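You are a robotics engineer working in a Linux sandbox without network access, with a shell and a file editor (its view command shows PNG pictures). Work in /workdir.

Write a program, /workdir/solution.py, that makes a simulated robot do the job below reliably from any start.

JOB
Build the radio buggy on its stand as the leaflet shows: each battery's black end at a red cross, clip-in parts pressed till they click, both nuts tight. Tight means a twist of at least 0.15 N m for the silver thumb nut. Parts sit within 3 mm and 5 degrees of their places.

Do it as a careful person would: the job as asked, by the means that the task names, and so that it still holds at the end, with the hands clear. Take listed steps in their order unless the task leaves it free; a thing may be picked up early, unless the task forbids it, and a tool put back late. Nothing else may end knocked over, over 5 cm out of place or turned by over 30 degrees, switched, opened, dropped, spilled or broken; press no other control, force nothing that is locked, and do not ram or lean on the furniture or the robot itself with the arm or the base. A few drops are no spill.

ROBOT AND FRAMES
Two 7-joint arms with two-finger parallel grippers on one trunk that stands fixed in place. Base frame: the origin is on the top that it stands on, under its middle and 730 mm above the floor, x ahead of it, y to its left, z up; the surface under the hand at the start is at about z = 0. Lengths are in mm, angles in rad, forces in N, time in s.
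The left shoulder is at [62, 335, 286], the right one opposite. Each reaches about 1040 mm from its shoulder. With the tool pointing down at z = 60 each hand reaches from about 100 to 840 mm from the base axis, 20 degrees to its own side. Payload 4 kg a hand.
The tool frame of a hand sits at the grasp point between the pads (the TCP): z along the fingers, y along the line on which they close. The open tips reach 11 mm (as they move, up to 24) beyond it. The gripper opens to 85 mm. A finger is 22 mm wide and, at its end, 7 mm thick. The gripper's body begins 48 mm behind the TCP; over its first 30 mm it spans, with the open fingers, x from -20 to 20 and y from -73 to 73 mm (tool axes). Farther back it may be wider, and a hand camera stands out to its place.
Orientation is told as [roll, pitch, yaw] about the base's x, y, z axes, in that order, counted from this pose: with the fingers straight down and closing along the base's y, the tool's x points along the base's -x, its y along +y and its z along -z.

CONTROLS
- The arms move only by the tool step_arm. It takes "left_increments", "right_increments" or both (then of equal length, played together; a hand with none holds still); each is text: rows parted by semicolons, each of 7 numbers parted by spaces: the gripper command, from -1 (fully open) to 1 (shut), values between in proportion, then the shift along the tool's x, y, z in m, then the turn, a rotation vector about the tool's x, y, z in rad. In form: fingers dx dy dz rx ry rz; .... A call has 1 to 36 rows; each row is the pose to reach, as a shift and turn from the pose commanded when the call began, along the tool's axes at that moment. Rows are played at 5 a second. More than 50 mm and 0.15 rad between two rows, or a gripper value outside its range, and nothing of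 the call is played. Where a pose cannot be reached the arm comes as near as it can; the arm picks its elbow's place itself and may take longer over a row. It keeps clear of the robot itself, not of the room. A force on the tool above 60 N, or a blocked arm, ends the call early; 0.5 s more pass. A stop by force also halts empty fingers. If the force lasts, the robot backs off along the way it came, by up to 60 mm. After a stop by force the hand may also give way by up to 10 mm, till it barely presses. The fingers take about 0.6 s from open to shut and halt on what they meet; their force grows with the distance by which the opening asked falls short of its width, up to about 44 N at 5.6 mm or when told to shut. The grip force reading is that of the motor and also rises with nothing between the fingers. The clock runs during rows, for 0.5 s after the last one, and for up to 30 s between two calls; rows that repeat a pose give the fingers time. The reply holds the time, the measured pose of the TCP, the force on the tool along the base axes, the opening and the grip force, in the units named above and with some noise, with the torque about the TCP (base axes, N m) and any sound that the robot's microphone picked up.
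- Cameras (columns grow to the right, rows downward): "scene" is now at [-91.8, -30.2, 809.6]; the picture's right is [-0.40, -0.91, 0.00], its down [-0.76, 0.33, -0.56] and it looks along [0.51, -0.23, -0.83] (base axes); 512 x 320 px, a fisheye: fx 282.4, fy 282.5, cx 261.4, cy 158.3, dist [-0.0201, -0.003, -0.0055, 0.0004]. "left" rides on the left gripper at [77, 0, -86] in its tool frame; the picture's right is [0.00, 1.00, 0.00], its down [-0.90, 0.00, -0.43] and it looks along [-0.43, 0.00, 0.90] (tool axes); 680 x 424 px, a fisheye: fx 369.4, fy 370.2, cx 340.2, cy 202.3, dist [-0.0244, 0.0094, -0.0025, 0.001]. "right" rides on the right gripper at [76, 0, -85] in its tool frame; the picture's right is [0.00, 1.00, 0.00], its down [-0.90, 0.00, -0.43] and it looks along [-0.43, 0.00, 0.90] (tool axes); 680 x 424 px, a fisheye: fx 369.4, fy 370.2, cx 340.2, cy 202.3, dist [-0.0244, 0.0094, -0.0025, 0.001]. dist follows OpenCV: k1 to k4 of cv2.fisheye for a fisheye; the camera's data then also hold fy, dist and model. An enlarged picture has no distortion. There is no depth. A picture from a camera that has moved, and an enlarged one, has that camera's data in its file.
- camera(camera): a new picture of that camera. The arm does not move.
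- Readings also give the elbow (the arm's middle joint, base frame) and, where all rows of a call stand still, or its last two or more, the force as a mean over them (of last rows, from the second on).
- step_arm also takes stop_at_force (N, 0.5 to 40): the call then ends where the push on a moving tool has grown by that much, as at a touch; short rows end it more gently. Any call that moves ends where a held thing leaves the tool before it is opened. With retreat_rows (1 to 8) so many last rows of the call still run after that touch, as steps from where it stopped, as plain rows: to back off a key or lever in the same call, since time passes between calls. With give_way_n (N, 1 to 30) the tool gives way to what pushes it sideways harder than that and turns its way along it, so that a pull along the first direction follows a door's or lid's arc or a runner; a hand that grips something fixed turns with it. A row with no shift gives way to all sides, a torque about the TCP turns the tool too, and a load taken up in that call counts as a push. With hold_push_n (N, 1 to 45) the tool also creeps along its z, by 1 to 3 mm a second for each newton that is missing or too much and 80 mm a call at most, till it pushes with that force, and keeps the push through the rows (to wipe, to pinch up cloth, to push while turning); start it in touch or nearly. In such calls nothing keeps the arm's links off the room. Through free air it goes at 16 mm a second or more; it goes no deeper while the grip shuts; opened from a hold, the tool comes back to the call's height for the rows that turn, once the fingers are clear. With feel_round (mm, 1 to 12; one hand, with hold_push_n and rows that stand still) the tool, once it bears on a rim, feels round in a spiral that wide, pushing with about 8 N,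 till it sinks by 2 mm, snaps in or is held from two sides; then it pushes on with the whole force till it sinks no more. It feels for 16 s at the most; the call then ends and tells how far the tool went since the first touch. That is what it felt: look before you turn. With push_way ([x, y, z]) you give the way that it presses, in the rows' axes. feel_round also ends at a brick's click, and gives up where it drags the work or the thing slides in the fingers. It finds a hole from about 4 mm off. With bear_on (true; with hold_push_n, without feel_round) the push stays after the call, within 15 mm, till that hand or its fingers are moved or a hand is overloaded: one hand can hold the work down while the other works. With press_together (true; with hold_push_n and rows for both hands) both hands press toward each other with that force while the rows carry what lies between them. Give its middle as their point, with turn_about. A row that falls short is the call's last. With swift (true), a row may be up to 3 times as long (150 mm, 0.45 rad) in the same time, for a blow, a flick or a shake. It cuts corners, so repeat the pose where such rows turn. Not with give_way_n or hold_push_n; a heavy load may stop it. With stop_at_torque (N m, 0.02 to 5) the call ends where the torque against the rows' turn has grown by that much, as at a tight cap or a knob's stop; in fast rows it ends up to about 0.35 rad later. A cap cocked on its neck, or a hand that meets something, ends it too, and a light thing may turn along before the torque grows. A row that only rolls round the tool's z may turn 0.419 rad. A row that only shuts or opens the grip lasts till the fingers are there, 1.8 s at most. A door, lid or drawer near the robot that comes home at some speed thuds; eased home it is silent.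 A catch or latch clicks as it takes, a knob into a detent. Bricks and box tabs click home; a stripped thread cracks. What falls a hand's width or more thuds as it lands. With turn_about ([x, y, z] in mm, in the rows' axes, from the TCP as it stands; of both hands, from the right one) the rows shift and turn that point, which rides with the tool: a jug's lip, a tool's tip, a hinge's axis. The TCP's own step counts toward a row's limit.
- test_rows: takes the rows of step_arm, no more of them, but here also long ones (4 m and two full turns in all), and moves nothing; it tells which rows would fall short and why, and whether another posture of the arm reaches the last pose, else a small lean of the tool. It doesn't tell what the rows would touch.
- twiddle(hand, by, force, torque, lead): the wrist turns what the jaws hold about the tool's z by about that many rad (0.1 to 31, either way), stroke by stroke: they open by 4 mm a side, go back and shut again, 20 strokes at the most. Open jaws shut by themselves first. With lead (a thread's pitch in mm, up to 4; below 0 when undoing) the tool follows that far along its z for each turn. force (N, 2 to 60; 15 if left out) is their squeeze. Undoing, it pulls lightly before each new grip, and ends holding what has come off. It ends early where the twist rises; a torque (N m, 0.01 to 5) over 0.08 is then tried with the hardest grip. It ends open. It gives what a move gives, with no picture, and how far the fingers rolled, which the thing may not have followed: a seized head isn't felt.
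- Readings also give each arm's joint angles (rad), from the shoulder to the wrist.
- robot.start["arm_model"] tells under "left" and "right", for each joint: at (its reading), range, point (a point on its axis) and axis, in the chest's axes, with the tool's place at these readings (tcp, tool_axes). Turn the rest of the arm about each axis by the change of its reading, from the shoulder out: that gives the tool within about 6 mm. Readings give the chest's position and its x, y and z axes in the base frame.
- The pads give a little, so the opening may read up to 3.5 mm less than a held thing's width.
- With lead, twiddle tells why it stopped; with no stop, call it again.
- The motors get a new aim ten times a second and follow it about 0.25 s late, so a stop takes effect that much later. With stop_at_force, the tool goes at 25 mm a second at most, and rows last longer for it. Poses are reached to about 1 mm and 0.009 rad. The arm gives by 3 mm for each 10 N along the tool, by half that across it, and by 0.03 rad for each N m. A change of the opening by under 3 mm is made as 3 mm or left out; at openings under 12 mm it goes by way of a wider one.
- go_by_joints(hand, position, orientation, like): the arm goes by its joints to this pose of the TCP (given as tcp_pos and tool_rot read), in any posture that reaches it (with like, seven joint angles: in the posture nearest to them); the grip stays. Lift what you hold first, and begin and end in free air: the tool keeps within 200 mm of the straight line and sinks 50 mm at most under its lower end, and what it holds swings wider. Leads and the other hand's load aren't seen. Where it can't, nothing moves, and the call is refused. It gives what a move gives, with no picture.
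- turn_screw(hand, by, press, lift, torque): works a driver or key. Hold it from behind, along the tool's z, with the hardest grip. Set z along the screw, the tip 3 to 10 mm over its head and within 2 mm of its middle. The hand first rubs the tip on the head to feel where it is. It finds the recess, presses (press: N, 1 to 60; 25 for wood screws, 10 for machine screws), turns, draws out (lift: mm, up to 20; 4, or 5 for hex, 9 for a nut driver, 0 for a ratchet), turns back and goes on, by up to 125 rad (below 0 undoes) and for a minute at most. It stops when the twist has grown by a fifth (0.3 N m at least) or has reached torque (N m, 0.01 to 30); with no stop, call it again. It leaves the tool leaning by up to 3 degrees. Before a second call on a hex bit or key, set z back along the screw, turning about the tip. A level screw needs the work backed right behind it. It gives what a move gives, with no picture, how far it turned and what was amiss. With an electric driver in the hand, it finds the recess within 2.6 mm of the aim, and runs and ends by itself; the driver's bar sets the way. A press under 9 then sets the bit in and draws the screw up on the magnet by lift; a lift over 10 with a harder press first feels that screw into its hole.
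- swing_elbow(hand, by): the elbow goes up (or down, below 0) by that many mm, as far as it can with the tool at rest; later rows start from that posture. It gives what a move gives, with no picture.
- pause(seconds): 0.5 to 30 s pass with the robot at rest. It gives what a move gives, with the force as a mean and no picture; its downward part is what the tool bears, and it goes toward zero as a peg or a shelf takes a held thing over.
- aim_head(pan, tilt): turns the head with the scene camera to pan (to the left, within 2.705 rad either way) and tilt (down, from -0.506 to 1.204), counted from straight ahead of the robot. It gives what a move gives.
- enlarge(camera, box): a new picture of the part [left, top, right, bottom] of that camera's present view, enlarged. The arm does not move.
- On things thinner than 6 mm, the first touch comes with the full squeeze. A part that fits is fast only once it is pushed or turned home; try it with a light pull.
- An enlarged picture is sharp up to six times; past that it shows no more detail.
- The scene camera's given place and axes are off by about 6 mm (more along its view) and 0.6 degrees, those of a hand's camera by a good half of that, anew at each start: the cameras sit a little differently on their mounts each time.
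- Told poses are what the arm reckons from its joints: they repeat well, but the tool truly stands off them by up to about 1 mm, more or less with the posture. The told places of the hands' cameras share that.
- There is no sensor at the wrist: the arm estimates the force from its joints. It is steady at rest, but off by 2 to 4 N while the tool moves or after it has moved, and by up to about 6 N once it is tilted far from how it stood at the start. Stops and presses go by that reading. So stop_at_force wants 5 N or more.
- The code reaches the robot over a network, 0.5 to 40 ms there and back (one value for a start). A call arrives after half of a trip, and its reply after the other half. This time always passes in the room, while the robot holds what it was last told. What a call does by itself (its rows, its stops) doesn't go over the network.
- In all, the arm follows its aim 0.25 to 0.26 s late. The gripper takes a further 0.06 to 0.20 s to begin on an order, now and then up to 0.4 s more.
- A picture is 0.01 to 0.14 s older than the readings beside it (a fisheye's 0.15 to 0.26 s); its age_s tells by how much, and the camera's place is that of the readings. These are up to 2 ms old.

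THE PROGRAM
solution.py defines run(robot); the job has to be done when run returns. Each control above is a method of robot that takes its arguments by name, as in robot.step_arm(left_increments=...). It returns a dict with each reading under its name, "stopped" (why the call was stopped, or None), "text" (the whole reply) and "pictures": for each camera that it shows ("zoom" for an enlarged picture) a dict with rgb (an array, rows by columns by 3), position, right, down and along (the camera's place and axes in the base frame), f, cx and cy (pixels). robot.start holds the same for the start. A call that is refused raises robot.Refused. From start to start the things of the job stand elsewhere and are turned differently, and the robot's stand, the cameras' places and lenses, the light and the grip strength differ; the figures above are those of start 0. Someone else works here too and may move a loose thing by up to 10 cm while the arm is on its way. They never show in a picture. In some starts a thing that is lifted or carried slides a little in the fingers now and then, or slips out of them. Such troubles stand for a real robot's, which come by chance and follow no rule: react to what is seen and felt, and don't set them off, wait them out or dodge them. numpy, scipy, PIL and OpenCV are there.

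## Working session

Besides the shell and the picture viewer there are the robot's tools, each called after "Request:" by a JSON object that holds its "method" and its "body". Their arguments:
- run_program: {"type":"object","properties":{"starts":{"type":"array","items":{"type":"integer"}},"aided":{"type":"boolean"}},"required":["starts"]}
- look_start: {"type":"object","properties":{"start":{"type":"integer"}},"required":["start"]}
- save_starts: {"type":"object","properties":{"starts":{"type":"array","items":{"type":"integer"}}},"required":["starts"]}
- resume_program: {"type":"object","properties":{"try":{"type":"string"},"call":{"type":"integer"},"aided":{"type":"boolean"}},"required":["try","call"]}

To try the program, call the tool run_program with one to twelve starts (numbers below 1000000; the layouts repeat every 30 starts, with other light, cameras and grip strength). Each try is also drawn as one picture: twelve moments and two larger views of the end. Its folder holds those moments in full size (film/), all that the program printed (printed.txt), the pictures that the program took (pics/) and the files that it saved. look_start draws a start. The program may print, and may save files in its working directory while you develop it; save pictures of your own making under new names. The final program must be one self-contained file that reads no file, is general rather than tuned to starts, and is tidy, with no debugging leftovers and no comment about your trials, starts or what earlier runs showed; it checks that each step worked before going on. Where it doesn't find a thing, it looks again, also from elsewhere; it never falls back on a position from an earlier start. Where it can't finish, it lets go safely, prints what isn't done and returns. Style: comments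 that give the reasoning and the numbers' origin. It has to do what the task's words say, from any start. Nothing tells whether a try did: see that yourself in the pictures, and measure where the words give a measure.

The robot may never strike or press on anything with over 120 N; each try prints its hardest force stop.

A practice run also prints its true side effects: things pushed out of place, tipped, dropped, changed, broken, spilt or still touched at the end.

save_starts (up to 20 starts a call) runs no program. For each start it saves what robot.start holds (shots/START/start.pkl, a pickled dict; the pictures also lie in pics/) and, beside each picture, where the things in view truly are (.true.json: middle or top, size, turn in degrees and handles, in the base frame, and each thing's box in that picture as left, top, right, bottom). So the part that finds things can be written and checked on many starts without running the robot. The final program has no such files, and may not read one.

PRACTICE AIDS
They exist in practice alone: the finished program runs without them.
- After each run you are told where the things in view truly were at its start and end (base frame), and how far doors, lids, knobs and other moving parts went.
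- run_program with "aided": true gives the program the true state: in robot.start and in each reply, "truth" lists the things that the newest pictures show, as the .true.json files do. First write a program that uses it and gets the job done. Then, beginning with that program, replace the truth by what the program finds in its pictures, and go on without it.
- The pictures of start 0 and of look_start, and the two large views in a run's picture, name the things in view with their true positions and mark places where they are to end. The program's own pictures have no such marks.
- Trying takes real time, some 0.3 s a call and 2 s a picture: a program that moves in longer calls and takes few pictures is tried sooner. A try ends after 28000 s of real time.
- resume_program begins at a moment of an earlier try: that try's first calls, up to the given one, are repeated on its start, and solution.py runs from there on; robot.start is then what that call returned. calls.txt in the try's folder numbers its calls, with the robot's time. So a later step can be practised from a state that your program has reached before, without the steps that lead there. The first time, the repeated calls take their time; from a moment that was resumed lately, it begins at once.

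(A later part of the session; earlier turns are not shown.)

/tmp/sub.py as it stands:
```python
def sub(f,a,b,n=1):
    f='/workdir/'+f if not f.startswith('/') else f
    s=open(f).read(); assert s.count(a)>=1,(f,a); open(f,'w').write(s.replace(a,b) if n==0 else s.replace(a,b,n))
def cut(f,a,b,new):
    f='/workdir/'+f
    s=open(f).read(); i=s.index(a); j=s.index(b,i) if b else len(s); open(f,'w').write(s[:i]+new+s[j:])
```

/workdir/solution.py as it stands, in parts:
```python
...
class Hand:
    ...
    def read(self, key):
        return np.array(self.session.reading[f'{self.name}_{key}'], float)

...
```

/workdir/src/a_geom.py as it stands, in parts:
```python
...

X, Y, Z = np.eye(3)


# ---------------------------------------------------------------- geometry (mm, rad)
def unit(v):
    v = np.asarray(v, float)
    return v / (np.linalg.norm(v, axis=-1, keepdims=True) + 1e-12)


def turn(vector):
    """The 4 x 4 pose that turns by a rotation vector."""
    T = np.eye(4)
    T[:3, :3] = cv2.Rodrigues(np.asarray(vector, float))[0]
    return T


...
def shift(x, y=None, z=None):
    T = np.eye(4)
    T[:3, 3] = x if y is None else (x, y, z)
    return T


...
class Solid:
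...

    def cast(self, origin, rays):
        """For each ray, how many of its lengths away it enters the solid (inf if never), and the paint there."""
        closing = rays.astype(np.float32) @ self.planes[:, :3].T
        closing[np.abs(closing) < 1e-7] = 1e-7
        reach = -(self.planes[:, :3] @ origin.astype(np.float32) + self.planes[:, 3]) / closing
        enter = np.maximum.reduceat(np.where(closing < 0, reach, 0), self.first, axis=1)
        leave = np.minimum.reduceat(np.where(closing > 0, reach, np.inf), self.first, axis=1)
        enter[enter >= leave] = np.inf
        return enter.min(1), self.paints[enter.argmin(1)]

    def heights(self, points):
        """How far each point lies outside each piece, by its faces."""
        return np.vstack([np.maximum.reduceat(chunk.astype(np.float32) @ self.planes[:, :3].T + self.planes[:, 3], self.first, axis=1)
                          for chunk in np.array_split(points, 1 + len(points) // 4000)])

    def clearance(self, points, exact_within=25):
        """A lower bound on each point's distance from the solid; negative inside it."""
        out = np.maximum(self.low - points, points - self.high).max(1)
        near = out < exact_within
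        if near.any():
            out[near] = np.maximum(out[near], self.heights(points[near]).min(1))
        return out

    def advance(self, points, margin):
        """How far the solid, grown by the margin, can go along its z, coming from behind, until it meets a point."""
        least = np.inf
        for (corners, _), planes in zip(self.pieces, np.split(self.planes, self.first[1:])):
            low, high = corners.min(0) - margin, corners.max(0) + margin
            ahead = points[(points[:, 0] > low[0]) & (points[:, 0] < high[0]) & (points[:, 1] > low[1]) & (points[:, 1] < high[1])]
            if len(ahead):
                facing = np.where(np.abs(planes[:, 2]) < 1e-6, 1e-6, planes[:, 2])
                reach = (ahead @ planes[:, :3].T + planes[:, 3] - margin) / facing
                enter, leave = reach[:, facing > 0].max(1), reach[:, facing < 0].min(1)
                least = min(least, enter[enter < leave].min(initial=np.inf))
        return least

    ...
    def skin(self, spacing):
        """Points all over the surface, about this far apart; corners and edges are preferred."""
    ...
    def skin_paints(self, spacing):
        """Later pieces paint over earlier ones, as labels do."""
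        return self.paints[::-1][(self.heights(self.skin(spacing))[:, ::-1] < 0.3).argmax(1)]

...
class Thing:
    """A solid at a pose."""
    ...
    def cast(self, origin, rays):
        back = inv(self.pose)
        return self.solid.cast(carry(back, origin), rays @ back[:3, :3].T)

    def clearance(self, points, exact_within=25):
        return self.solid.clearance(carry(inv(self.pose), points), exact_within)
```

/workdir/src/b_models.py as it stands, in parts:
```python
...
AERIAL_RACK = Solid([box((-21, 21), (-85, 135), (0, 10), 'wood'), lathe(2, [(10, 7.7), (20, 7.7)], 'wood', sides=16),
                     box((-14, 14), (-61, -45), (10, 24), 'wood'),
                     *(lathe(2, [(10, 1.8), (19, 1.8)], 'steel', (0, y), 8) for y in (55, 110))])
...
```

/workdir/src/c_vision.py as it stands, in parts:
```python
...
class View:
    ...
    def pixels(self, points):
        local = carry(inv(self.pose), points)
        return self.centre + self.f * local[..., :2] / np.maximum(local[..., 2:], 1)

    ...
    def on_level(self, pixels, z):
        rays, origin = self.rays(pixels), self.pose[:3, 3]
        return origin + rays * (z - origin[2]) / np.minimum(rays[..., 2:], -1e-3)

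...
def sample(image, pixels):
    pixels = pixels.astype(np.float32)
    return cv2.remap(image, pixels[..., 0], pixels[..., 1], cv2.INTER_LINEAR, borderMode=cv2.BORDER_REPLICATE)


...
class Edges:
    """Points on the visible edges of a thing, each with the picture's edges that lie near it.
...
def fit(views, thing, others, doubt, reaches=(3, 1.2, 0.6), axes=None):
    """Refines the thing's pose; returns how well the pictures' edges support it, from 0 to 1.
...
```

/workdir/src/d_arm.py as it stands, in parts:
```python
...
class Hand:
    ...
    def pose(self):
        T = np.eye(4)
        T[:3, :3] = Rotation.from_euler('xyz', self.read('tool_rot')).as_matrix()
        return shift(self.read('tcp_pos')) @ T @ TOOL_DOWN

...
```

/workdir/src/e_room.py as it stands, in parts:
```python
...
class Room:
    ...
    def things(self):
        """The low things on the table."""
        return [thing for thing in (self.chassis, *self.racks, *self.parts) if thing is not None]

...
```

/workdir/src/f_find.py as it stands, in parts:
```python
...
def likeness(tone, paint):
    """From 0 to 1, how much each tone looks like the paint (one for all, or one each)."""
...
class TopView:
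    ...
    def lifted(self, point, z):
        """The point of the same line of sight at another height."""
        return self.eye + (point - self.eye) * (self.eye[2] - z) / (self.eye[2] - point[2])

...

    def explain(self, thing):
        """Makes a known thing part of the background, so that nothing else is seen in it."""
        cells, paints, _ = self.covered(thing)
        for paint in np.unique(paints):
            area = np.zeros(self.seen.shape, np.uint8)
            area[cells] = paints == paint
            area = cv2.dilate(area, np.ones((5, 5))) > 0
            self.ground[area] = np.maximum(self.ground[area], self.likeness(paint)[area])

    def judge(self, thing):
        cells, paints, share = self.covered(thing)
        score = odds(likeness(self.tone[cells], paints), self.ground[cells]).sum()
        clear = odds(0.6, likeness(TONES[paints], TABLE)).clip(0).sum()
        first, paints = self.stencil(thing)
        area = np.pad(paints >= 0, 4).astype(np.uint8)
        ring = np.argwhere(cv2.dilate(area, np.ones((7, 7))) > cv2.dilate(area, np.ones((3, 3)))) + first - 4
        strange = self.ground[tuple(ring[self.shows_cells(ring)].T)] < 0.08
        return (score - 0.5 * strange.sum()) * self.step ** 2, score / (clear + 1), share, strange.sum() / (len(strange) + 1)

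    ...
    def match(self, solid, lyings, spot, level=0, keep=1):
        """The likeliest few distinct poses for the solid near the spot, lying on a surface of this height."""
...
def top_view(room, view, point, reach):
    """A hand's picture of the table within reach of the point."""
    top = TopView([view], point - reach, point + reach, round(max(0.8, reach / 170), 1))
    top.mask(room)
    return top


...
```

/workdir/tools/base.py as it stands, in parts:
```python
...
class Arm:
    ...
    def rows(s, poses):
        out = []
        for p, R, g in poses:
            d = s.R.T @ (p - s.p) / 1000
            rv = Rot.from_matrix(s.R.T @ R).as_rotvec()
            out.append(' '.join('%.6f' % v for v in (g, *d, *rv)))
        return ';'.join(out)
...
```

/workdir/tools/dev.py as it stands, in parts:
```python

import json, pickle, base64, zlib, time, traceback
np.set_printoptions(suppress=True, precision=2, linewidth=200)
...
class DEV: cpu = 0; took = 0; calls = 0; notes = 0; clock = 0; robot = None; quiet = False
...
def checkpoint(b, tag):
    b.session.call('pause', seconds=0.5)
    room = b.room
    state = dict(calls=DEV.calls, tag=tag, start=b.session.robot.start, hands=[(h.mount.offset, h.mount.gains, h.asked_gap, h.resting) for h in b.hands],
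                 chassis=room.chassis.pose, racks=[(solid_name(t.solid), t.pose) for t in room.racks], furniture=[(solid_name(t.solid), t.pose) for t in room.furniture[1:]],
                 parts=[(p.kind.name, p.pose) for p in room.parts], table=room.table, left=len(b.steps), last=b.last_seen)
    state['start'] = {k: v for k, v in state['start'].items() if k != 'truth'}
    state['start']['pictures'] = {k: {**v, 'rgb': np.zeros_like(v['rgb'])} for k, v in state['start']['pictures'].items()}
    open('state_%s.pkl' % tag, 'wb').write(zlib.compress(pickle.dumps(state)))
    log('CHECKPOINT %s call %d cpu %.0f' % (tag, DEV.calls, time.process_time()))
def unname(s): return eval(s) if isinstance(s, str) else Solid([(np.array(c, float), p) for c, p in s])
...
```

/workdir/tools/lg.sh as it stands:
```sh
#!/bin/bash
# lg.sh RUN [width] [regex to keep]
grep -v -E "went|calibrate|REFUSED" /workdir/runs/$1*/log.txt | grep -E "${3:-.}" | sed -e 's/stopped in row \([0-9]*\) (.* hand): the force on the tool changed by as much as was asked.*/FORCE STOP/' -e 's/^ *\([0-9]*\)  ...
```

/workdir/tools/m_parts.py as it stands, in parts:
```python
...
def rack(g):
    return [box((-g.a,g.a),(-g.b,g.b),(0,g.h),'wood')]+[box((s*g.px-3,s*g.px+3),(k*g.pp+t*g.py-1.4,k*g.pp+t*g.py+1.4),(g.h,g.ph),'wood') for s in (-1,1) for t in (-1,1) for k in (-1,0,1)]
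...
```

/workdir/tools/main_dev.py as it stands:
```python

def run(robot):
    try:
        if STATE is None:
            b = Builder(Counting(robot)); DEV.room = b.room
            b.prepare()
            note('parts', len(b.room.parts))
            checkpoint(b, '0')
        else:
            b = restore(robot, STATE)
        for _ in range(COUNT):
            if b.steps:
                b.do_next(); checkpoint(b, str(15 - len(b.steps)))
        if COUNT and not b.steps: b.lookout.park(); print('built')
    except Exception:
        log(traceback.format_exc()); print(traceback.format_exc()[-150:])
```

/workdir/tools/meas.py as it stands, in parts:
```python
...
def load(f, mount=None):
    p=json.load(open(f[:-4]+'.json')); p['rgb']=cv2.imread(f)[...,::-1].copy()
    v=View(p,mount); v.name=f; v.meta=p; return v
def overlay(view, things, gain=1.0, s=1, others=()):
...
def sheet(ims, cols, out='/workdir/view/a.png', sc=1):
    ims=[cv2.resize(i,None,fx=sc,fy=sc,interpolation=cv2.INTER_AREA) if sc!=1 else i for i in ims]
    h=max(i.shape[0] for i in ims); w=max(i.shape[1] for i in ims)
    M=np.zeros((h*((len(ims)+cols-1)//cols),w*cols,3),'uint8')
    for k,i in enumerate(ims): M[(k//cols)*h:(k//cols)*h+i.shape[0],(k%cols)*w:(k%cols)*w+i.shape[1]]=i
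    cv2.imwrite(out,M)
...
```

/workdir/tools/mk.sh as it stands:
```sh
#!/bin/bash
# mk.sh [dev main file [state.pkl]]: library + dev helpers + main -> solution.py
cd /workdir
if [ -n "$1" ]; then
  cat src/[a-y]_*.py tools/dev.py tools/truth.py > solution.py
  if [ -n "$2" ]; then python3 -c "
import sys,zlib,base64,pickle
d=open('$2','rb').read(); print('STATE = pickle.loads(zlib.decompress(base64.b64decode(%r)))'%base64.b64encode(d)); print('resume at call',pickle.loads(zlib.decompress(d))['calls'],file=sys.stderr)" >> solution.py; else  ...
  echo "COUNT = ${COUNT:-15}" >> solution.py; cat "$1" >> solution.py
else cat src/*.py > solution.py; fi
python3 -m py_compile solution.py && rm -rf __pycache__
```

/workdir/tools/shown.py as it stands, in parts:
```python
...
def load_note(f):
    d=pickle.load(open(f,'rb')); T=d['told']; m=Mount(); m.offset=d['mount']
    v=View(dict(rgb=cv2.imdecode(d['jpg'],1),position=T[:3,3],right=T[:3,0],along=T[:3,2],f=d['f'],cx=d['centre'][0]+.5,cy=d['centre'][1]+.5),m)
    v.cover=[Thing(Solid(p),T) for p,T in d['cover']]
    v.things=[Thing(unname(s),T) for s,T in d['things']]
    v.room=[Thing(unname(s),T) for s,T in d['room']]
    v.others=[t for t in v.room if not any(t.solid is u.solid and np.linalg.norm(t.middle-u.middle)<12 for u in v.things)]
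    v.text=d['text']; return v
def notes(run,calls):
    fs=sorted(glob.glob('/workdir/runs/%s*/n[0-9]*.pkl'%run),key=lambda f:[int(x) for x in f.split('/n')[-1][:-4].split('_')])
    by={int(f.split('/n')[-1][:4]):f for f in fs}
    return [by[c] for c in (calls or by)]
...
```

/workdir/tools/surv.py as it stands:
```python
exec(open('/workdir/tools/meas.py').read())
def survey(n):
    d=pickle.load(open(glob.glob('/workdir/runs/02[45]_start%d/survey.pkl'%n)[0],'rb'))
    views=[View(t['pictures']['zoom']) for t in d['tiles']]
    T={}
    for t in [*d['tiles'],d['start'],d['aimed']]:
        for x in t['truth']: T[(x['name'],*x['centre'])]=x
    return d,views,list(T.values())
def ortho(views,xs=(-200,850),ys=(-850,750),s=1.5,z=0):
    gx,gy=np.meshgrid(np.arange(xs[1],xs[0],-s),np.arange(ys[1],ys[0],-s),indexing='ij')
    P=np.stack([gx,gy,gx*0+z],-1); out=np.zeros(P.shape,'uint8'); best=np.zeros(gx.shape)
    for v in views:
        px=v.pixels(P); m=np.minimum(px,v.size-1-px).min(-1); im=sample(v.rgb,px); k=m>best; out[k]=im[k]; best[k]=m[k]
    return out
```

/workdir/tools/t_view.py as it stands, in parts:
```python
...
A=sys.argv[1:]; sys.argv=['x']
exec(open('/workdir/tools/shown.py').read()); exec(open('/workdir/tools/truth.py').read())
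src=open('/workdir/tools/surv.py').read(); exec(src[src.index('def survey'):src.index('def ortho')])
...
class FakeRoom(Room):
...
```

```bash
cd /workdir; tail -4 runs/030_start1/log.txt | cut -c1-200; ls -la --time-style=full-iso runs/030_start1/ | awk '{print $5,$7,$9}' | sort -k2 | sed -n '1,3p;$p' ; ls -la --time-style=full-iso runs/030_start2/ | awk '{print $5,$7,$9}' | sort -k2 | sed -n '1,3p;$p'; free -m; cat /sys/fs/cgroup/memory.max /sys/fs/cgroup/memory.peak /sys/fs/cgroup/memory.events 2>/dev/null; tools/lg.sh 030_start2 130 | grep -v search | tail -n +6; tail -3 runs/030_start2/calls.txt
```

```text
CHECKPOINT 2 call 190 cpu 239
 191  565.8  went right 0.03 [ 438.1 -209.9  204.8] took 2.70 len 359.20 dq [-0.81 -0.25 -0.02  0.09  0.01  0.16 -0.42] at [ 0.28  0.33 -0.03  1.81  0.01  1.01  1.63]
 192  568.5  went right 0.04 [ 340.3 -479.2  270. ] took 2.70 len 302.22 dq [-0.73 -0.26  0.08  0.1  -0.02  0.15 -0.38] at [-0.45  0.07  0.04  1.92 -0.01  1.16  1.25]
 193  570.0  went left 0.02 [462.1 447.2 244.4] took 1.49 len 128.15 dq [-0.07  0.15 -0.11 -0.05 -0.28 -0.24 -0.1 ] at [-0.47  0.22 -0.02  1.87 -0.29  0.92  1.14]
  
4232 00:00:00.000000000 calls.txt
1565411 00:00:00.000000000 film.png
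4096 04:34:10.746783676 .
  
5989 00:00:00.000000000 calls.txt
1519208 00:00:00.000000000 film.png
4096 04:37:25.490790794 .
               total        used        free      shared  buff/cache   available
Mem:            3984         239        3842          13          53        3745
Swap:              0           0           0
48 rack [449.84 -393.91 0.] -179.71
51 crosses [(0.3, 0.01), (0.41, 0.01), (0.32, 0.01)]
114 no look [682.59 34.69 0.] no camera can get a look at the place
121 parts 13
 CHECKPOINT 0 call 122 cpu 183
125 inspect motor motor(96,-106,7)0.89
125 plan motor left 0.04 False 0.01 0.00 1
130 approach 0.92 2.00 0.00 2.10
133 grasp False 34.00 34.00 [-0.17 -0.07 -0.06] [-2. -1.1 0.9]
135 in hand 0.92 0.92 0.93 [0.26 -0.87 -0.06] 1.29 [0.39 -0.87 -0.2] 1.52
139 in hand 0.99 0.98 0.16 [0.03 -0.08 0.05] 0.26 [0.03 -0.07 0.06] 0.30
143 plan motor right 2.89 True 1.05 0.52 1
148 approach 0.96 2.03 0.01 -62.82
148 plan motor left 0.00 False 0.00 0.00 1
153 approach 0.94 2.18 0.01 2.33
156 grasp False 34.00 34.00 [-0.07 -0.07 -0.63] [-0.4 -0.4 1.6]
158 in hand 0.97 0.97 0.94 [0.16 -0.88 0.09] 1.89 [0.19 -0.88 0.08] 2.18
160 in hand 0.99 0.99 0.20 [0.02 -0.1 0.07] 0.36 [-0. -0.1 0.1] 0.40
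164 plan motor right 2.89 True 1.05 0.52 1
169 approach 0.96 2.34 0.01 -64.66
169 plan motor left 0.00 False 0.00 0.00 1
174 approach 0.95 2.45 0.01 2.29
177 grasp False 34.00 34.00 [-0.3 0.25 0.24] [-0.5 0.3 0.9]
179 in hand 0.98 0.98 1.01 [0.03 -0.88 0.49] 0.58 [-0.1 -0.88 0.66] 0.63
181 in hand 0.99 0.99 0.23 [-0.09 -0.05 0.21] 0.14 [-0.15 -0.05 0.3] 0.14
185 plan motor right 2.89 True 1.05 0.52 1
190 approach 0.96 2.38 0.01 -63.34
190 TROUBLE motor it cannot be brought to its place
194 inspect motor motor(439,-192,7)0.93
194 plan motor left 3.42 True 1.05 0.52 1
200 approach 0.96 3.47 0.00 -0.43
203 grasp False 34.00 34.00 [-0.22 0.08 -0.28] [1.1 0.7 2.3]
205 in hand 0.93 0.94 1.54 [0.32 -1.03 1.09] 0.08 [0.05 -1.03 1.48] 0.23
212 in hand 0.96 0.96 0.33 [0.03 -0.14 -0.2] -1.40 [0.08 -0.13 -0.3] -1.76
212 buggy 0.83 [-1.35 1.05 0.09] 0.10
212 line up [-1.05 -1.16 11.83] [1.18 -0.21 -0.47]
214 down False [0.25 -0.36 1.23] [1.6 -0.2 4.9]
215 <step_arm> heard: snap
215 pushed [0.25 -1.26 -0.57] [-0.2 2.9 26.7]
219 buggy 0.85 [-0.45 1.13 -0.18] 0.03
219 placed 0.93 [0.67 0.28 0.45] [0.58 0.83 -0.72]
 CHECKPOINT 1 call 220 cpu 268
223 inspect rear axle rear(236,73,23)0.81 front(279,155,23)0.70 battery(338,58,6)0.80
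223 plan rear axle right 1.51 True 0.00 0.00 0
228 approach 0.76 2.08 0.00 16.94
231 grasp False 32.40 47.00 [-0.05 0.58 -0.68] [-0.6 -1.2 2.4]
233 in hand 0.78 0.77 0.57 [-0.32 0.23 -0.36] -0.38 [0.12 0.25 -0.96] -0.12
237 in hand 0.77 0.77 0.53 [-0.31 -0.01 0.29] -0.49 [-0.51 -0.01 0.52] -0.55
237 buggy 0.70 [-0.67 -0.59 1.21] 0.26
237 line up [1.02 -1.13 16.14] [-0.7 -0.71 -0.58]
239 down False [0.42 0.17 -0.96] [-0.3 -0.2 0.4]
243 buggy 0.76 [0.11 -0.12 0.18] 0.10
243 placed 0.78 [0.41 -0.85 0.3] [-0.45 0.98 -0.11]
 CHECKPOINT 2 call 244 cpu 302
247 inspect gearbox cover cover(178,252,15)0.84
247 plan gearbox cover right 0.85 True 0.01 0.00 0
253 approach 0.89 1.32 0.01 13.31
256 grasp False 46.00 46 [-0.12 -0.09 0.29] [-1.2 -1.4 0.7]
258 in hand 0.91 0.92 0.51 [-0.32 0.36 0.09] 0.11 [-0.43 0.36 0.2] 0.11
262 in hand 0.89 0.90 0.60 [-0.27 0.03 0.51] 0.23 [-0.49 0.02 0.74] 0.21
262 buggy 0.78 [-0.07 -0.19 0.37] 0.36
262 line up [0.28 -0.23 31.78] [-0.46 0.25 -0.36]
264 <step_arm> FORCE STOP
264 down True [0.48 0.37 0.98] [-1.1 -2.3 2.1]
265 <step_arm> heard: snap
265 pushed [0.58 0.57 -0.22] [-4.4 -6.3 28.7]
269 buggy 0.72 [-0.28 0.08 0.21] 0.46
269 placed 0.79 [-0.19 -0.94 2.04] [-0.35 -0.05 -0.18]
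 CHECKPOINT 3 call 270 cpu 333
271 882.6 s go_by_joints
272 886.0 s go_by_joints
273 886.1 s enlarge
```

```bash
cd /workdir; cat > /tmp/e.py <<'E'
exec(open('/tmp/sub.py').read())
sub('tools/dev.py',"import json, pickle,","import faulthandler, resource; faulthandler.enable(open('fault.txt', 'w'))\nimport json, pickle,")
sub('tools/dev.py',"cpu %.0f' % (tag, DEV.calls, time.process_time()))","cpu %.0f mem %d' % (tag, DEV.calls, time.process_time(), resource.getrusage(resource.RUSAGE_SELF).ru_maxrss / 1000))")
E
python3 /tmp/e.py; sed -i 's/^def run(robot):/def run(robot):\n    log(str([(k, resource.getrlimit(getattr(resource, k))) for k in ("RLIMIT_AS", "RLIMIT_CPU", "RLIMIT_DATA", "RLIMIT_FSIZE")])) if DBG else None/' tools/main_dev.py; COUNT=1 tools/mk.sh tools/main_dev.py runs/030_start1/state_2.pkl; sed -i 's/ if DBG else None//' solution.py; du -sh runs/030_start1 runs/030_start2; df -h /workdir /tmp | cat
```

```text
44M	runs/030_start1
56M	runs/030_start2
Filesystem      Size  Used Avail Use% Mounted on
/dev/vda        252G  2.9G   79G   4% /
/dev/vda        252G  2.9G   79G   4% /resume at call 190
```

Request:
{"method": "resume_program", "body": {"try": "030_start1", "call": 190, "aided": true}}

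```text
start 1: the program ran to its end; ended at 659 s after 36 calls; force stops 0; side effects: none; picture: runs/031_start1/film.png
truly, at the start (base frame, mm): geared rear axle middle [198.0, 87.0, 24.0], turned -101.0 degrees; plain front axle middle [281.0, 329.0, 24.0], turned -82.0 degrees; buggy body middle [202.0, -174.0, 16.0], turned -75.0 degrees; toy motor middle [236.0, 431.0, 8.0], turned 20.0 degrees; gearbox cover middle [504.0, 425.0, 14.0], turned -129.0 degrees; axle clamp middle [366.0, 420.0, 11.0], turned -1.0 degrees; orange battery middle [420.0, 295.0, 19.0], turned 56.0 degrees; orange battery middle [539.0, 218.0, 7.0], turned 101.0 degrees; orange battery middle [451.0, 178.0, 17.0], turned 30.0 degrees; radio receiver middle [237.0, -345.0, 9.0], turned -63.0 degrees; buggy bumper middle [310.0, -374.0, 7.0], turned -10.0 degrees; silver thumb nut middle [454.0, -123.0, 14.0], turned 90.0 degrees; silver thumb nut middle [300.0, -291.0, 14.0], turned 162.0 degrees; buggy aerial middle [450.0, -295.0, 58.0], turned -90.0 degrees; buggy wing middle [525.0, -399.0, 12.0], turned -47.0 degrees; buggy leaflet middle [614.0, -45.0, 133.0], turned -91.0 degrees
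truly, at the end (base frame, mm): geared rear axle middle [310.0, 82.0, 45.0], turned -90.0 degrees; plain front axle middle [281.0, 329.0, 24.0], turned -82.0 degrees; buggy body middle [202.0, -174.0, 16.0], turned -75.0 degrees; toy motor middle [308.0, 66.0, 45.0], turned -90.0 degrees; gearbox cover middle [310.0, 76.0, 47.0], turned 90.0 degrees; axle clamp middle [366.0, 420.0, 11.0], turned -1.0 degrees; orange battery middle [420.0, 295.0, 19.0], turned 56.0 degrees; orange battery middle [539.0, 218.0, 7.0], turned 101.0 degrees; orange battery middle [451.0, 178.0, 17.0], turned 30.0 degrees; radio receiver middle [237.0, -345.0, 9.0], turned -63.0 degrees; buggy bumper middle [310.0, -374.0, 7.0], turned -10.0 degrees; silver thumb nut middle [454.0, -123.0, 14.0], turned 90.0 degrees; silver thumb nut middle [300.0, -291.0, 14.0], turned 162.0 degrees; buggy aerial middle [450.0, -295.0, 58.0], turned -90.0 degrees; buggy wing middle [525.0, -399.0, 12.0], turned -47.0 degrees; buggy chassis middle [310.0, 0.0, 54.0], turned -90.0 degrees
gearbox cover: it does not sit right
```

```bash
cd /workdir; tools/lg.sh 031 200; cat runs/031*/fault.txt; python3 - <<'E'
import glob,os
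for r in ('030_start1','030_start2','031_start1'):
    fs=glob.glob('/workdir/runs/%s/*'%r); 
    print(r,len(fs),'files',sum(os.path.getsize(f) for f in fs if os.path.isfile(f))/1e6, 'pics',len(glob.glob('/workdir/runs/%s/pics/*'%r)))
E
```

```text
 [('RLIMIT_AS', (-1, -1)), ('RLIMIT_CPU', (-1, -1)), ('RLIMIT_DATA', (-1, -1)), ('RLIMIT_FSIZE', (-1, -1))]
194 inspect gearbox cover cover(503,425,15)0.87
194 plan gearbox cover left 0.59 True 0.01 0.00 0
197 approach 0.89 1.90 0.01 13.47
200 grasp False 45.90 46 [-0.28 0.24 -0.36] [-0.5 0.8 1.6]
202 in hand 0.94 0.94 0.52 [-0.23 -0.1 -0.33] -0.28 [-0.23 -0.1 -0.33] -0.29
206 in hand 0.88 0.83 0.83 [0.34 -0.02 -0.65] 1.51 [0.62 0.01 -0.9] 1.12
206 buggy 0.76 [-0.39 -0.01 0.29] -0.44
206 line up [-1.67 -0.64 33.] [0.52 1.67 0.45]
208 in hand 0.84 0.82 0.51 [0.25 0.06 -0.44] 0.38 [0.35 0.08 -0.53] 0.25
208 buggy 0.79 [-0.28 0.24 0.21] -0.42
208 line up [-1.05 -0.02 30.73] [0.19 0.27 0.03]
210 <step_arm> FORCE STOP
210 down True [0.65 -0.12 5.73] [-0.6 0.2 1.2]
212 in hand 0.81 0.69 0.56 [0.2 -0.02 -0.49] 1.09 [0.48 0.05 -0.91] 1.13
212 buggy 0.79 [-0.59 -0.04 -0.08] -0.57
212 line up [-2.47 -0.15 33.1] [-0.08 0.77 0.7]
214 <step_arm> FORCE STOP
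214 down True [-0.37 0.15 4.8] [-2.9 1.2 0.3]
215 felt round [-1.77 -0.75 1.8] [0.1 2.3 -0.4]
219 buggy 0.73 [-0.65 0.05 0.33] -0.55
219 placed 0.74 [0.12 -2.39 3.37] [-1.05 0.2 0.46]
219 TROUBLE gearbox cover it does not sit right
222 inspect gearbox cover cover(308,77,49)0.91
224 settle 0.91 0.80 [308.93 76.54 47.29] [-1.96 -0.25 -0.26]
225 buggy 0.76 [-1.01 0.07 0.1] -0.23
225 placed 0.87 [0.26 -0.38 0.76] [0.09 0.25 -0.]
 CHECKPOINT 3 call 226 cpu 53 mem 3592
030_start1 59 files 9.577249 pics 120
030_start2 79 files 12.213514 pics 156
031_start1 24 files 3.905481 pics 20
```

```bash
cd /workdir; sed -i 's/"went|calibrate|REFUSED"/"went (left|right)|calibrate|REFUSED"/' tools/lg.sh; tools/lg.sh 031 400 "<"; cat > /tmp/a.py <<'E'
import sys
sys.argv=['x']
exec(open('/workdir/tools/shown.py').read())
ims=[]
for f in sorted(glob.glob('/workdir/runs/031_start1/n02[01]*.pkl')):
    v=load_note(f)
    if v.text.startswith(('in hand','placed')):
        im=overlay(v,v.things,others=v.others); cv2.putText(im,f.split('/n')[-1][:4]+' '+v.text[:22],(5,22),0,0.7,(0,255,255),2); ims.append(im)
sheet(ims,3,sc=0.8)
E
python3 /tmp/a.py
```

```text
210 <step_arm> FORCE STOP
214 <step_arm> FORCE STOP
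215 <step_arm> the left tool went since the first touch: [-1.2, -0.5, -1.3] | heard: snap | stopped in row 6 (left hand): it sank and bears again, or is held from two sides; the commanded pose is now the measured one
```

View /workdir/view/a.png

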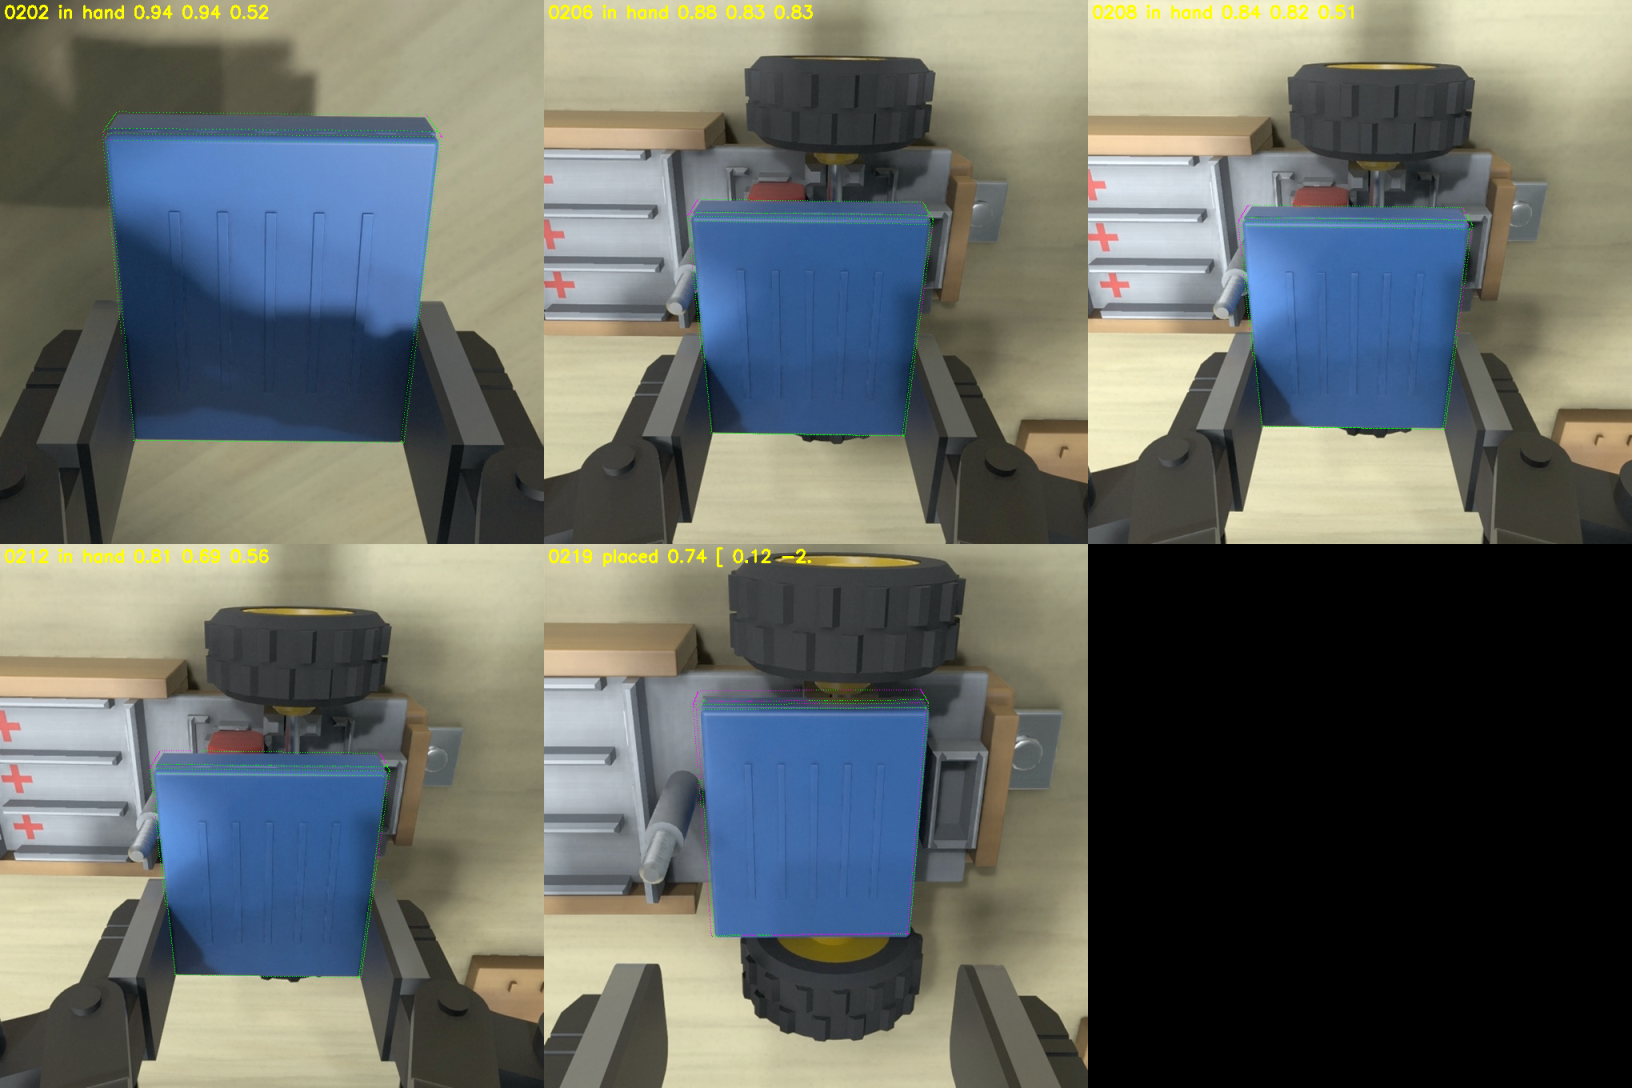

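```bash
cd /workdir; tools/lg.sh 030_start2 190 "search|rack|mount" ; python3 tools/shown.py 030_start2 48
```

```text
27 mount 4 [-3.6 -2.9 -3.06] [-0.51 0.22 -0.02] [310.16 -149.38 32.15] [0.01 -0.02 -89.82]
42 mount 4 [2.51 -1.06 -3.97] [-0.15 -0.05 -0.09] [310.04 -150.05 32.11] [0.01 -0.02 -89.86]
45 rack [440.41 101.38 0.] 0.06
48 rack [449.84 -393.91 0.] -179.71
54 search [322.59 -145.31 0.] 741 body(178,-164,17)0.85 bumper(250,-339,7)0.97 receiver(420,-73,8)0.99 nut(383,-312,14)0.92
57 search [442.59 -355.31 0.] 650 nut(326,-349,14)0.94 nut(383,-312,14)0.90
60 search [262.59 154.69 0.] 543 cover(177,254,14)0.87 front(279,156,23)0.85 rear(235,73,23)0.79 battery(327,257,6)0.85 battery(337,58,6)0.76
63 search [82.59 -205.31 0.] 493 body(179,-164,16)0.88 bumper(251,-338,7)0.95 motor(96,-107,9)0.89
66 search [142.59 -505.31 0.] 396
68 search [442.59 -625.31 0.] 297 wing(430,-570,10)0.92
71 search [472.59 274.69 0.] 233 axle(524,254,12)0.90 battery(326,256,7)0.87
74 search [22.59 214.69 0.] 205 cover(177,253,14)0.73
77 search [172.59 -775.31 0.] 137
80 search [652.59 -445.31 0.] 121
83 search [622.59 154.69 0.] 102 axle(524,253,11)0.82
86 search [592.59 -775.31 0.] 55
89 search [-37.41 -625.31 0.] 35
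92 search [652.59 -355.31 0.] 30
94 search [472.59 -115.31 0.] 28 receiver(420,-74,8)0.96
97 search [142.59 304.69 0.] 21 cover(178,252,15)0.83 battery(328,256,6)0.87
100 search [232.59 -355.31 0.] 19 bumper(251,-339,6)1.00 nut(384,-311,14)0.94 nut(327,-349,14)0.92
103 search [112.59 -55.31 0.] 17 body(179,-164,16)0.86 rear(234,73,23)0.82 motor(96,-106,7)0.86
107 search [652.59 -565.31 0.] 13
110 search [352.59 -865.31 0.] 7
114 search [-7.41 -385.31 0.] 6
118 search [-37.41 -865.31 0.] 1
121 search [682.59 364.69 0.] 0 axle(522,253,12)0.77
```

View /workdir/view/a.png

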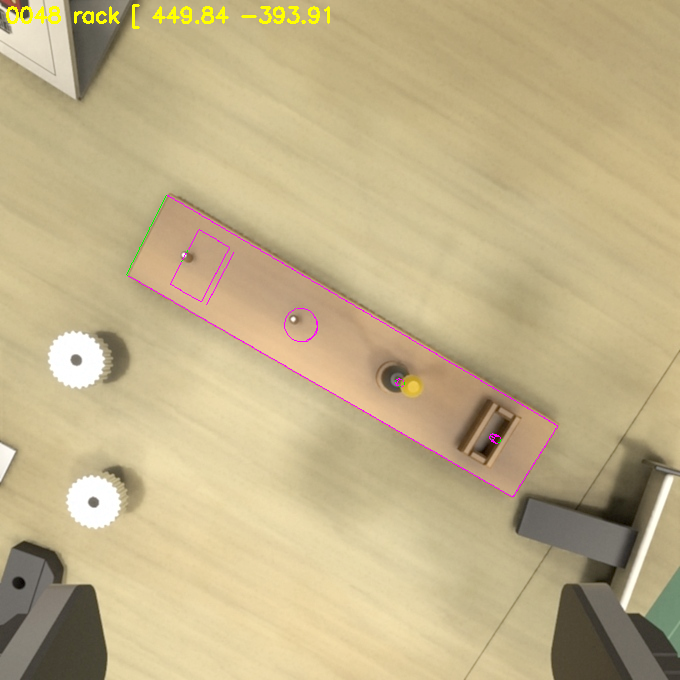

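```bash
cd /workdir; cat > /tmp/e.py <<'E'
exec(open('/tmp/sub.py').read())
cut('src/a_geom.py','    def cast(self, origin, rays):\n        """For each ray','    def clearance(self, points, exact_within=25):\n        """A lower','''    def cast(self, origin, rays):
        """For each ray, how many of its lengths away it enters the solid (inf if never), and the paint there."""
        if len(rays) > BATCH:
            return tuple(map(np.concatenate, zip(*(self.cast(origin, batch) for batch in batches(rays)))))
        closing = rays.astype(np.float32) @ self.planes[:, :3].T
        closing[np.abs(closing) < 1e-7] = 1e-7
        reach = -(self.planes[:, :3] @ origin.astype(np.float32) + self.planes[:, 3]) / closing
        enter = np.maximum.reduceat(np.where(closing < 0, reach, 0), self.first, axis=1)
        leave = np.minimum.reduceat(np.where(closing > 0, reach, np.inf), self.first, axis=1)
        enter[enter >= leave] = np.inf
        return enter.min(1), self.paints[enter.argmin(1)]

    def heights(self, points):
        """How far each point lies outside each piece, by its faces."""
        return np.maximum.reduceat(points.astype(np.float32) @ self.planes[:, :3].T + self.planes[:, 3], self.first, axis=1)

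''')
sub('src/a_geom.py','np.maximum(out[near], self.heights(points[near]).min(1))','np.maximum(out[near], np.concatenate([self.heights(batch).min(1) for batch in batches(points[near])]))')
sub('src/a_geom.py','''        return self.paints[::-1][(self.heights(self.skin(spacing))[:, ::-1] < 0.3).argmax(1)]''','''        return np.concatenate([self.paints[::-1][(self.heights(batch)[:, ::-1] < 0.3).argmax(1)] for batch in batches(self.skin(spacing))])''')
sub('src/a_geom.py','X, Y, Z = np.eye(3)\n','X, Y, Z = np.eye(3)\nBATCH = 1000    # points or rays that are worked on at once; more would only take memory\n')
sub('src/a_geom.py','def turn(vector):','def batches(rows):\n    return (rows[k:k + BATCH] for k in range(0, len(rows), BATCH))\n\n\ndef turn(vector):')
cut('src/a_geom.py','    def advance(self','            low, high = corners.min(0) - margin','''    def advance(self, points, least_margin):
        """How far the solid can go along its z, coming from behind, until it is within a margin of a point.

        The margin grows towards the back, where a small turn about the origin makes a large shift.
        """
        least = np.inf
        for (corners, _), planes in zip(self.pieces, np.split(self.planes, self.first[1:])):
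            margin = least_margin * max(1, -corners[:, 2].max() / 25)
''')
cut('src/f_find.py','    def explain(self, thing):','    def judge(self','''    def explain(self, thing):
        """Makes a known thing part of the background, so that nothing else is seen in it."""
        rays = self.points[::2, ::2] - self.eye
        near = np.linalg.norm(np.cross(unit(rays), thing.middle - self.eye), axis=2) < thing.solid.radius
        if near.any():
            reach, paints = thing.cast(self.eye, rays[near])
            for paint in np.unique(paints[reach < np.inf]):
                area = np.zeros(self.seen.shape, np.uint8)
                area[::2, ::2][near] = (paints == paint) & (reach < np.inf)
                area = cv2.dilate(area, np.ones((5, 5))) > 0
                self.ground[area] = np.maximum(self.ground[area], self.likeness(paint)[area])

''')
E
python3 /tmp/e.py; cat > /tmp/a.py <<'E'
import sys
sys.argv=['x']
exec(open('/workdir/tools/t_view.py').read())
for run in ('030_start2','030_start1','026_start17','026_start4'):
  for f in notes(run,[]):
    d=pickle.load(open(f,'rb'))
    if not d['text'].startswith('rack'): continue
    v=load_note(f); room=FakeRoom(); room.cover=v.cover; room.table=d['table']; rack=v.things[0]
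    if abs(rack.solid.radius-AERIAL_RACK.radius)>15: continue
    top=top_view(room,v,rack.middle,rack.solid.radius+55); print(d['text'], v.mount.gains)
    for yaw in (0,np.pi):
        for p in top.match(AERIAL_RACK,[turn(Z*yaw)],top.lifted(rack.middle,0)):
            t=Thing(AERIAL_RACK,p); j=top.judge(t); s=fit([v],t,[],(5,5,.05,.0005,.0005,.03),(2*top.step+2,2.5,1.2)); print(p[:3,3],np.round(j,2),s,t.pose[:3,3],np.round(top.judge(t),2))
            s=fit([v],t,[],(5,5,2,.0005,.0005,.03),(2.5,1.2)); print('   ',s,t.pose[:3,3])
E
OMP_NUM_THREADS=1 python3 /tmp/a.py
```

```text
rack [ 449.84 -393.91    0.  ] -179.71 [0.79 0.81 0.84]
[ 450.93 -444.88    0.  ] [6840.84    0.82    1.      0.  ] 0.16277370379749878 [ 450.6  -446.46    0.01] [6800.92    0.81    1.      0.  ]
    0.16630330389231027 [ 449.96 -446.74    1.62]
[ 450.93 -394.88    0.  ] [6863.28    0.82    1.      0.  ] 0.21302885427676357 [ 450.39 -394.7    -0.  ] [6892.18    0.82    1.      0.  ]
    0.11761244694012679 [ 450.49 -394.52   -3.68]
rack [ 448.24 -294.04   -0.  ] -0.02 [0.79 0.74 0.67]
[ 449.21 -295.01    0.  ] [7089.      0.85    1.      0.  ] 0.27730212644459473 [ 448.8  -294.75   -0.01] [7112.53    0.85    1.      0.  ]
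    0.21181412742661698 [ 448.81 -295.11   -1.62]
[ 449.21 -245.01    0.  ] [7112.1     0.85    1.      0.  ] 0.14651539048173415 [ 448.22 -246.67    0.  ] [6961.53    0.83    1.      0.  ]
    0.1583992946160783 [ 448.83 -245.89    0.4 ]
rack [ 350.41 -459.02    0.  ] 0.23 [0.92 0.89 0.84]
[ 350.31 -441.66    0.  ] [5987.94    0.72    1.      0.03] 0.16320433795380257 [ 350.72 -444.61   -0.  ] [5946.77    0.71    1.      0.03]
    0.17233922047709802 [ 350.51 -444.39    1.49]
[ 350.31 -391.66    0.  ] [5989.67    0.72    1.      0.03] 0.17835488442081482 [ 349.88 -394.36    0.  ] [5937.44    0.71    1.      0.03]
    0.2507425368774698 [ 350.01 -392.94   -2.47]
rack [ 450.41 -461.61    0.  ] 0.18 [0.81 0.86 0.87]
[ 450.32 -444.25    0.  ] [7463.      0.89    1.      0.  ] 0.1575247072040338 [ 450.07 -446.68    0.01] [7378.38    0.88    1.      0.03]
    0.16203584195386242 [ 449.81 -446.67    0.94]
[ 450.32 -394.25    0.  ] [7476.31    0.89    1.      0.  ] 0.12473649512560524 [ 449.68 -396.54    0.  ] [7409.45    0.88    1.      0.02]
    0.17497254676750248 [ 450.13 -395.53   -1.46]
```

```bash
cd /workdir; cat > /tmp/a.py <<'E'
import sys
sys.argv=['x']
exec(open('/workdir/tools/t_view.py').read())
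ims=[]
for run,o in (('030_start2',(450,-445)),('030_start1',(450,-295)),('026_start17',(350,-445)),('026_start4',(450,-445))):
  for f in notes(run,[]):
    d=pickle.load(open(f,'rb'))
    if not d['text'].startswith('rack'): continue
    v=load_note(f); rack=v.things[0]
    if abs(rack.solid.radius-AERIAL_RACK.radius)>15: continue
    xs=np.arange(-30,30,.2); ys=np.arange(-100,150,.2)
    P=np.stack(np.meshgrid(xs+o[0],ys+o[1],[10],indexing='ij'),-1)[:,:,0]
    im=sample(v.rgb,v.pixels(P))[...,::-1].copy()
    e=Edges(v,Thing(AERIAL_RACK,shift(*o,0)),[],1,count=1500)
    for p in v.on_level(e.pixels,10):
        i,j=np.round((p[:2]-o-(-30,-100))/.2).astype(int)
        if 0<=i<300 and 0<=j<1250: im[i,j]=(255,0,0)
    ims.append(im); print(v.pose[:3,3]-(*o,0), np.median(im[100:200,850:950].reshape(-1,3),0)[::-1],np.median(im[:20].reshape(-1,3),0)[::-1])
cv2.imwrite('/workdir/view/a.png',np.vstack(ims))
E
OMP_NUM_THREADS=1 python3 /tmp/a.py
```

```text
[ -3.11  29.8  341.7 ] [180. 144. 106.] [175. 158. 112.]
[ -3.87  29.51 341.9 ] [179. 157. 129.] [170. 170. 138.]
[  2.34  35.45 340.58] [161. 143. 123.] [133. 129.  99.]
[ -2.08  37.77 340.45] [183. 140. 104.] [165. 146. 104.]
```

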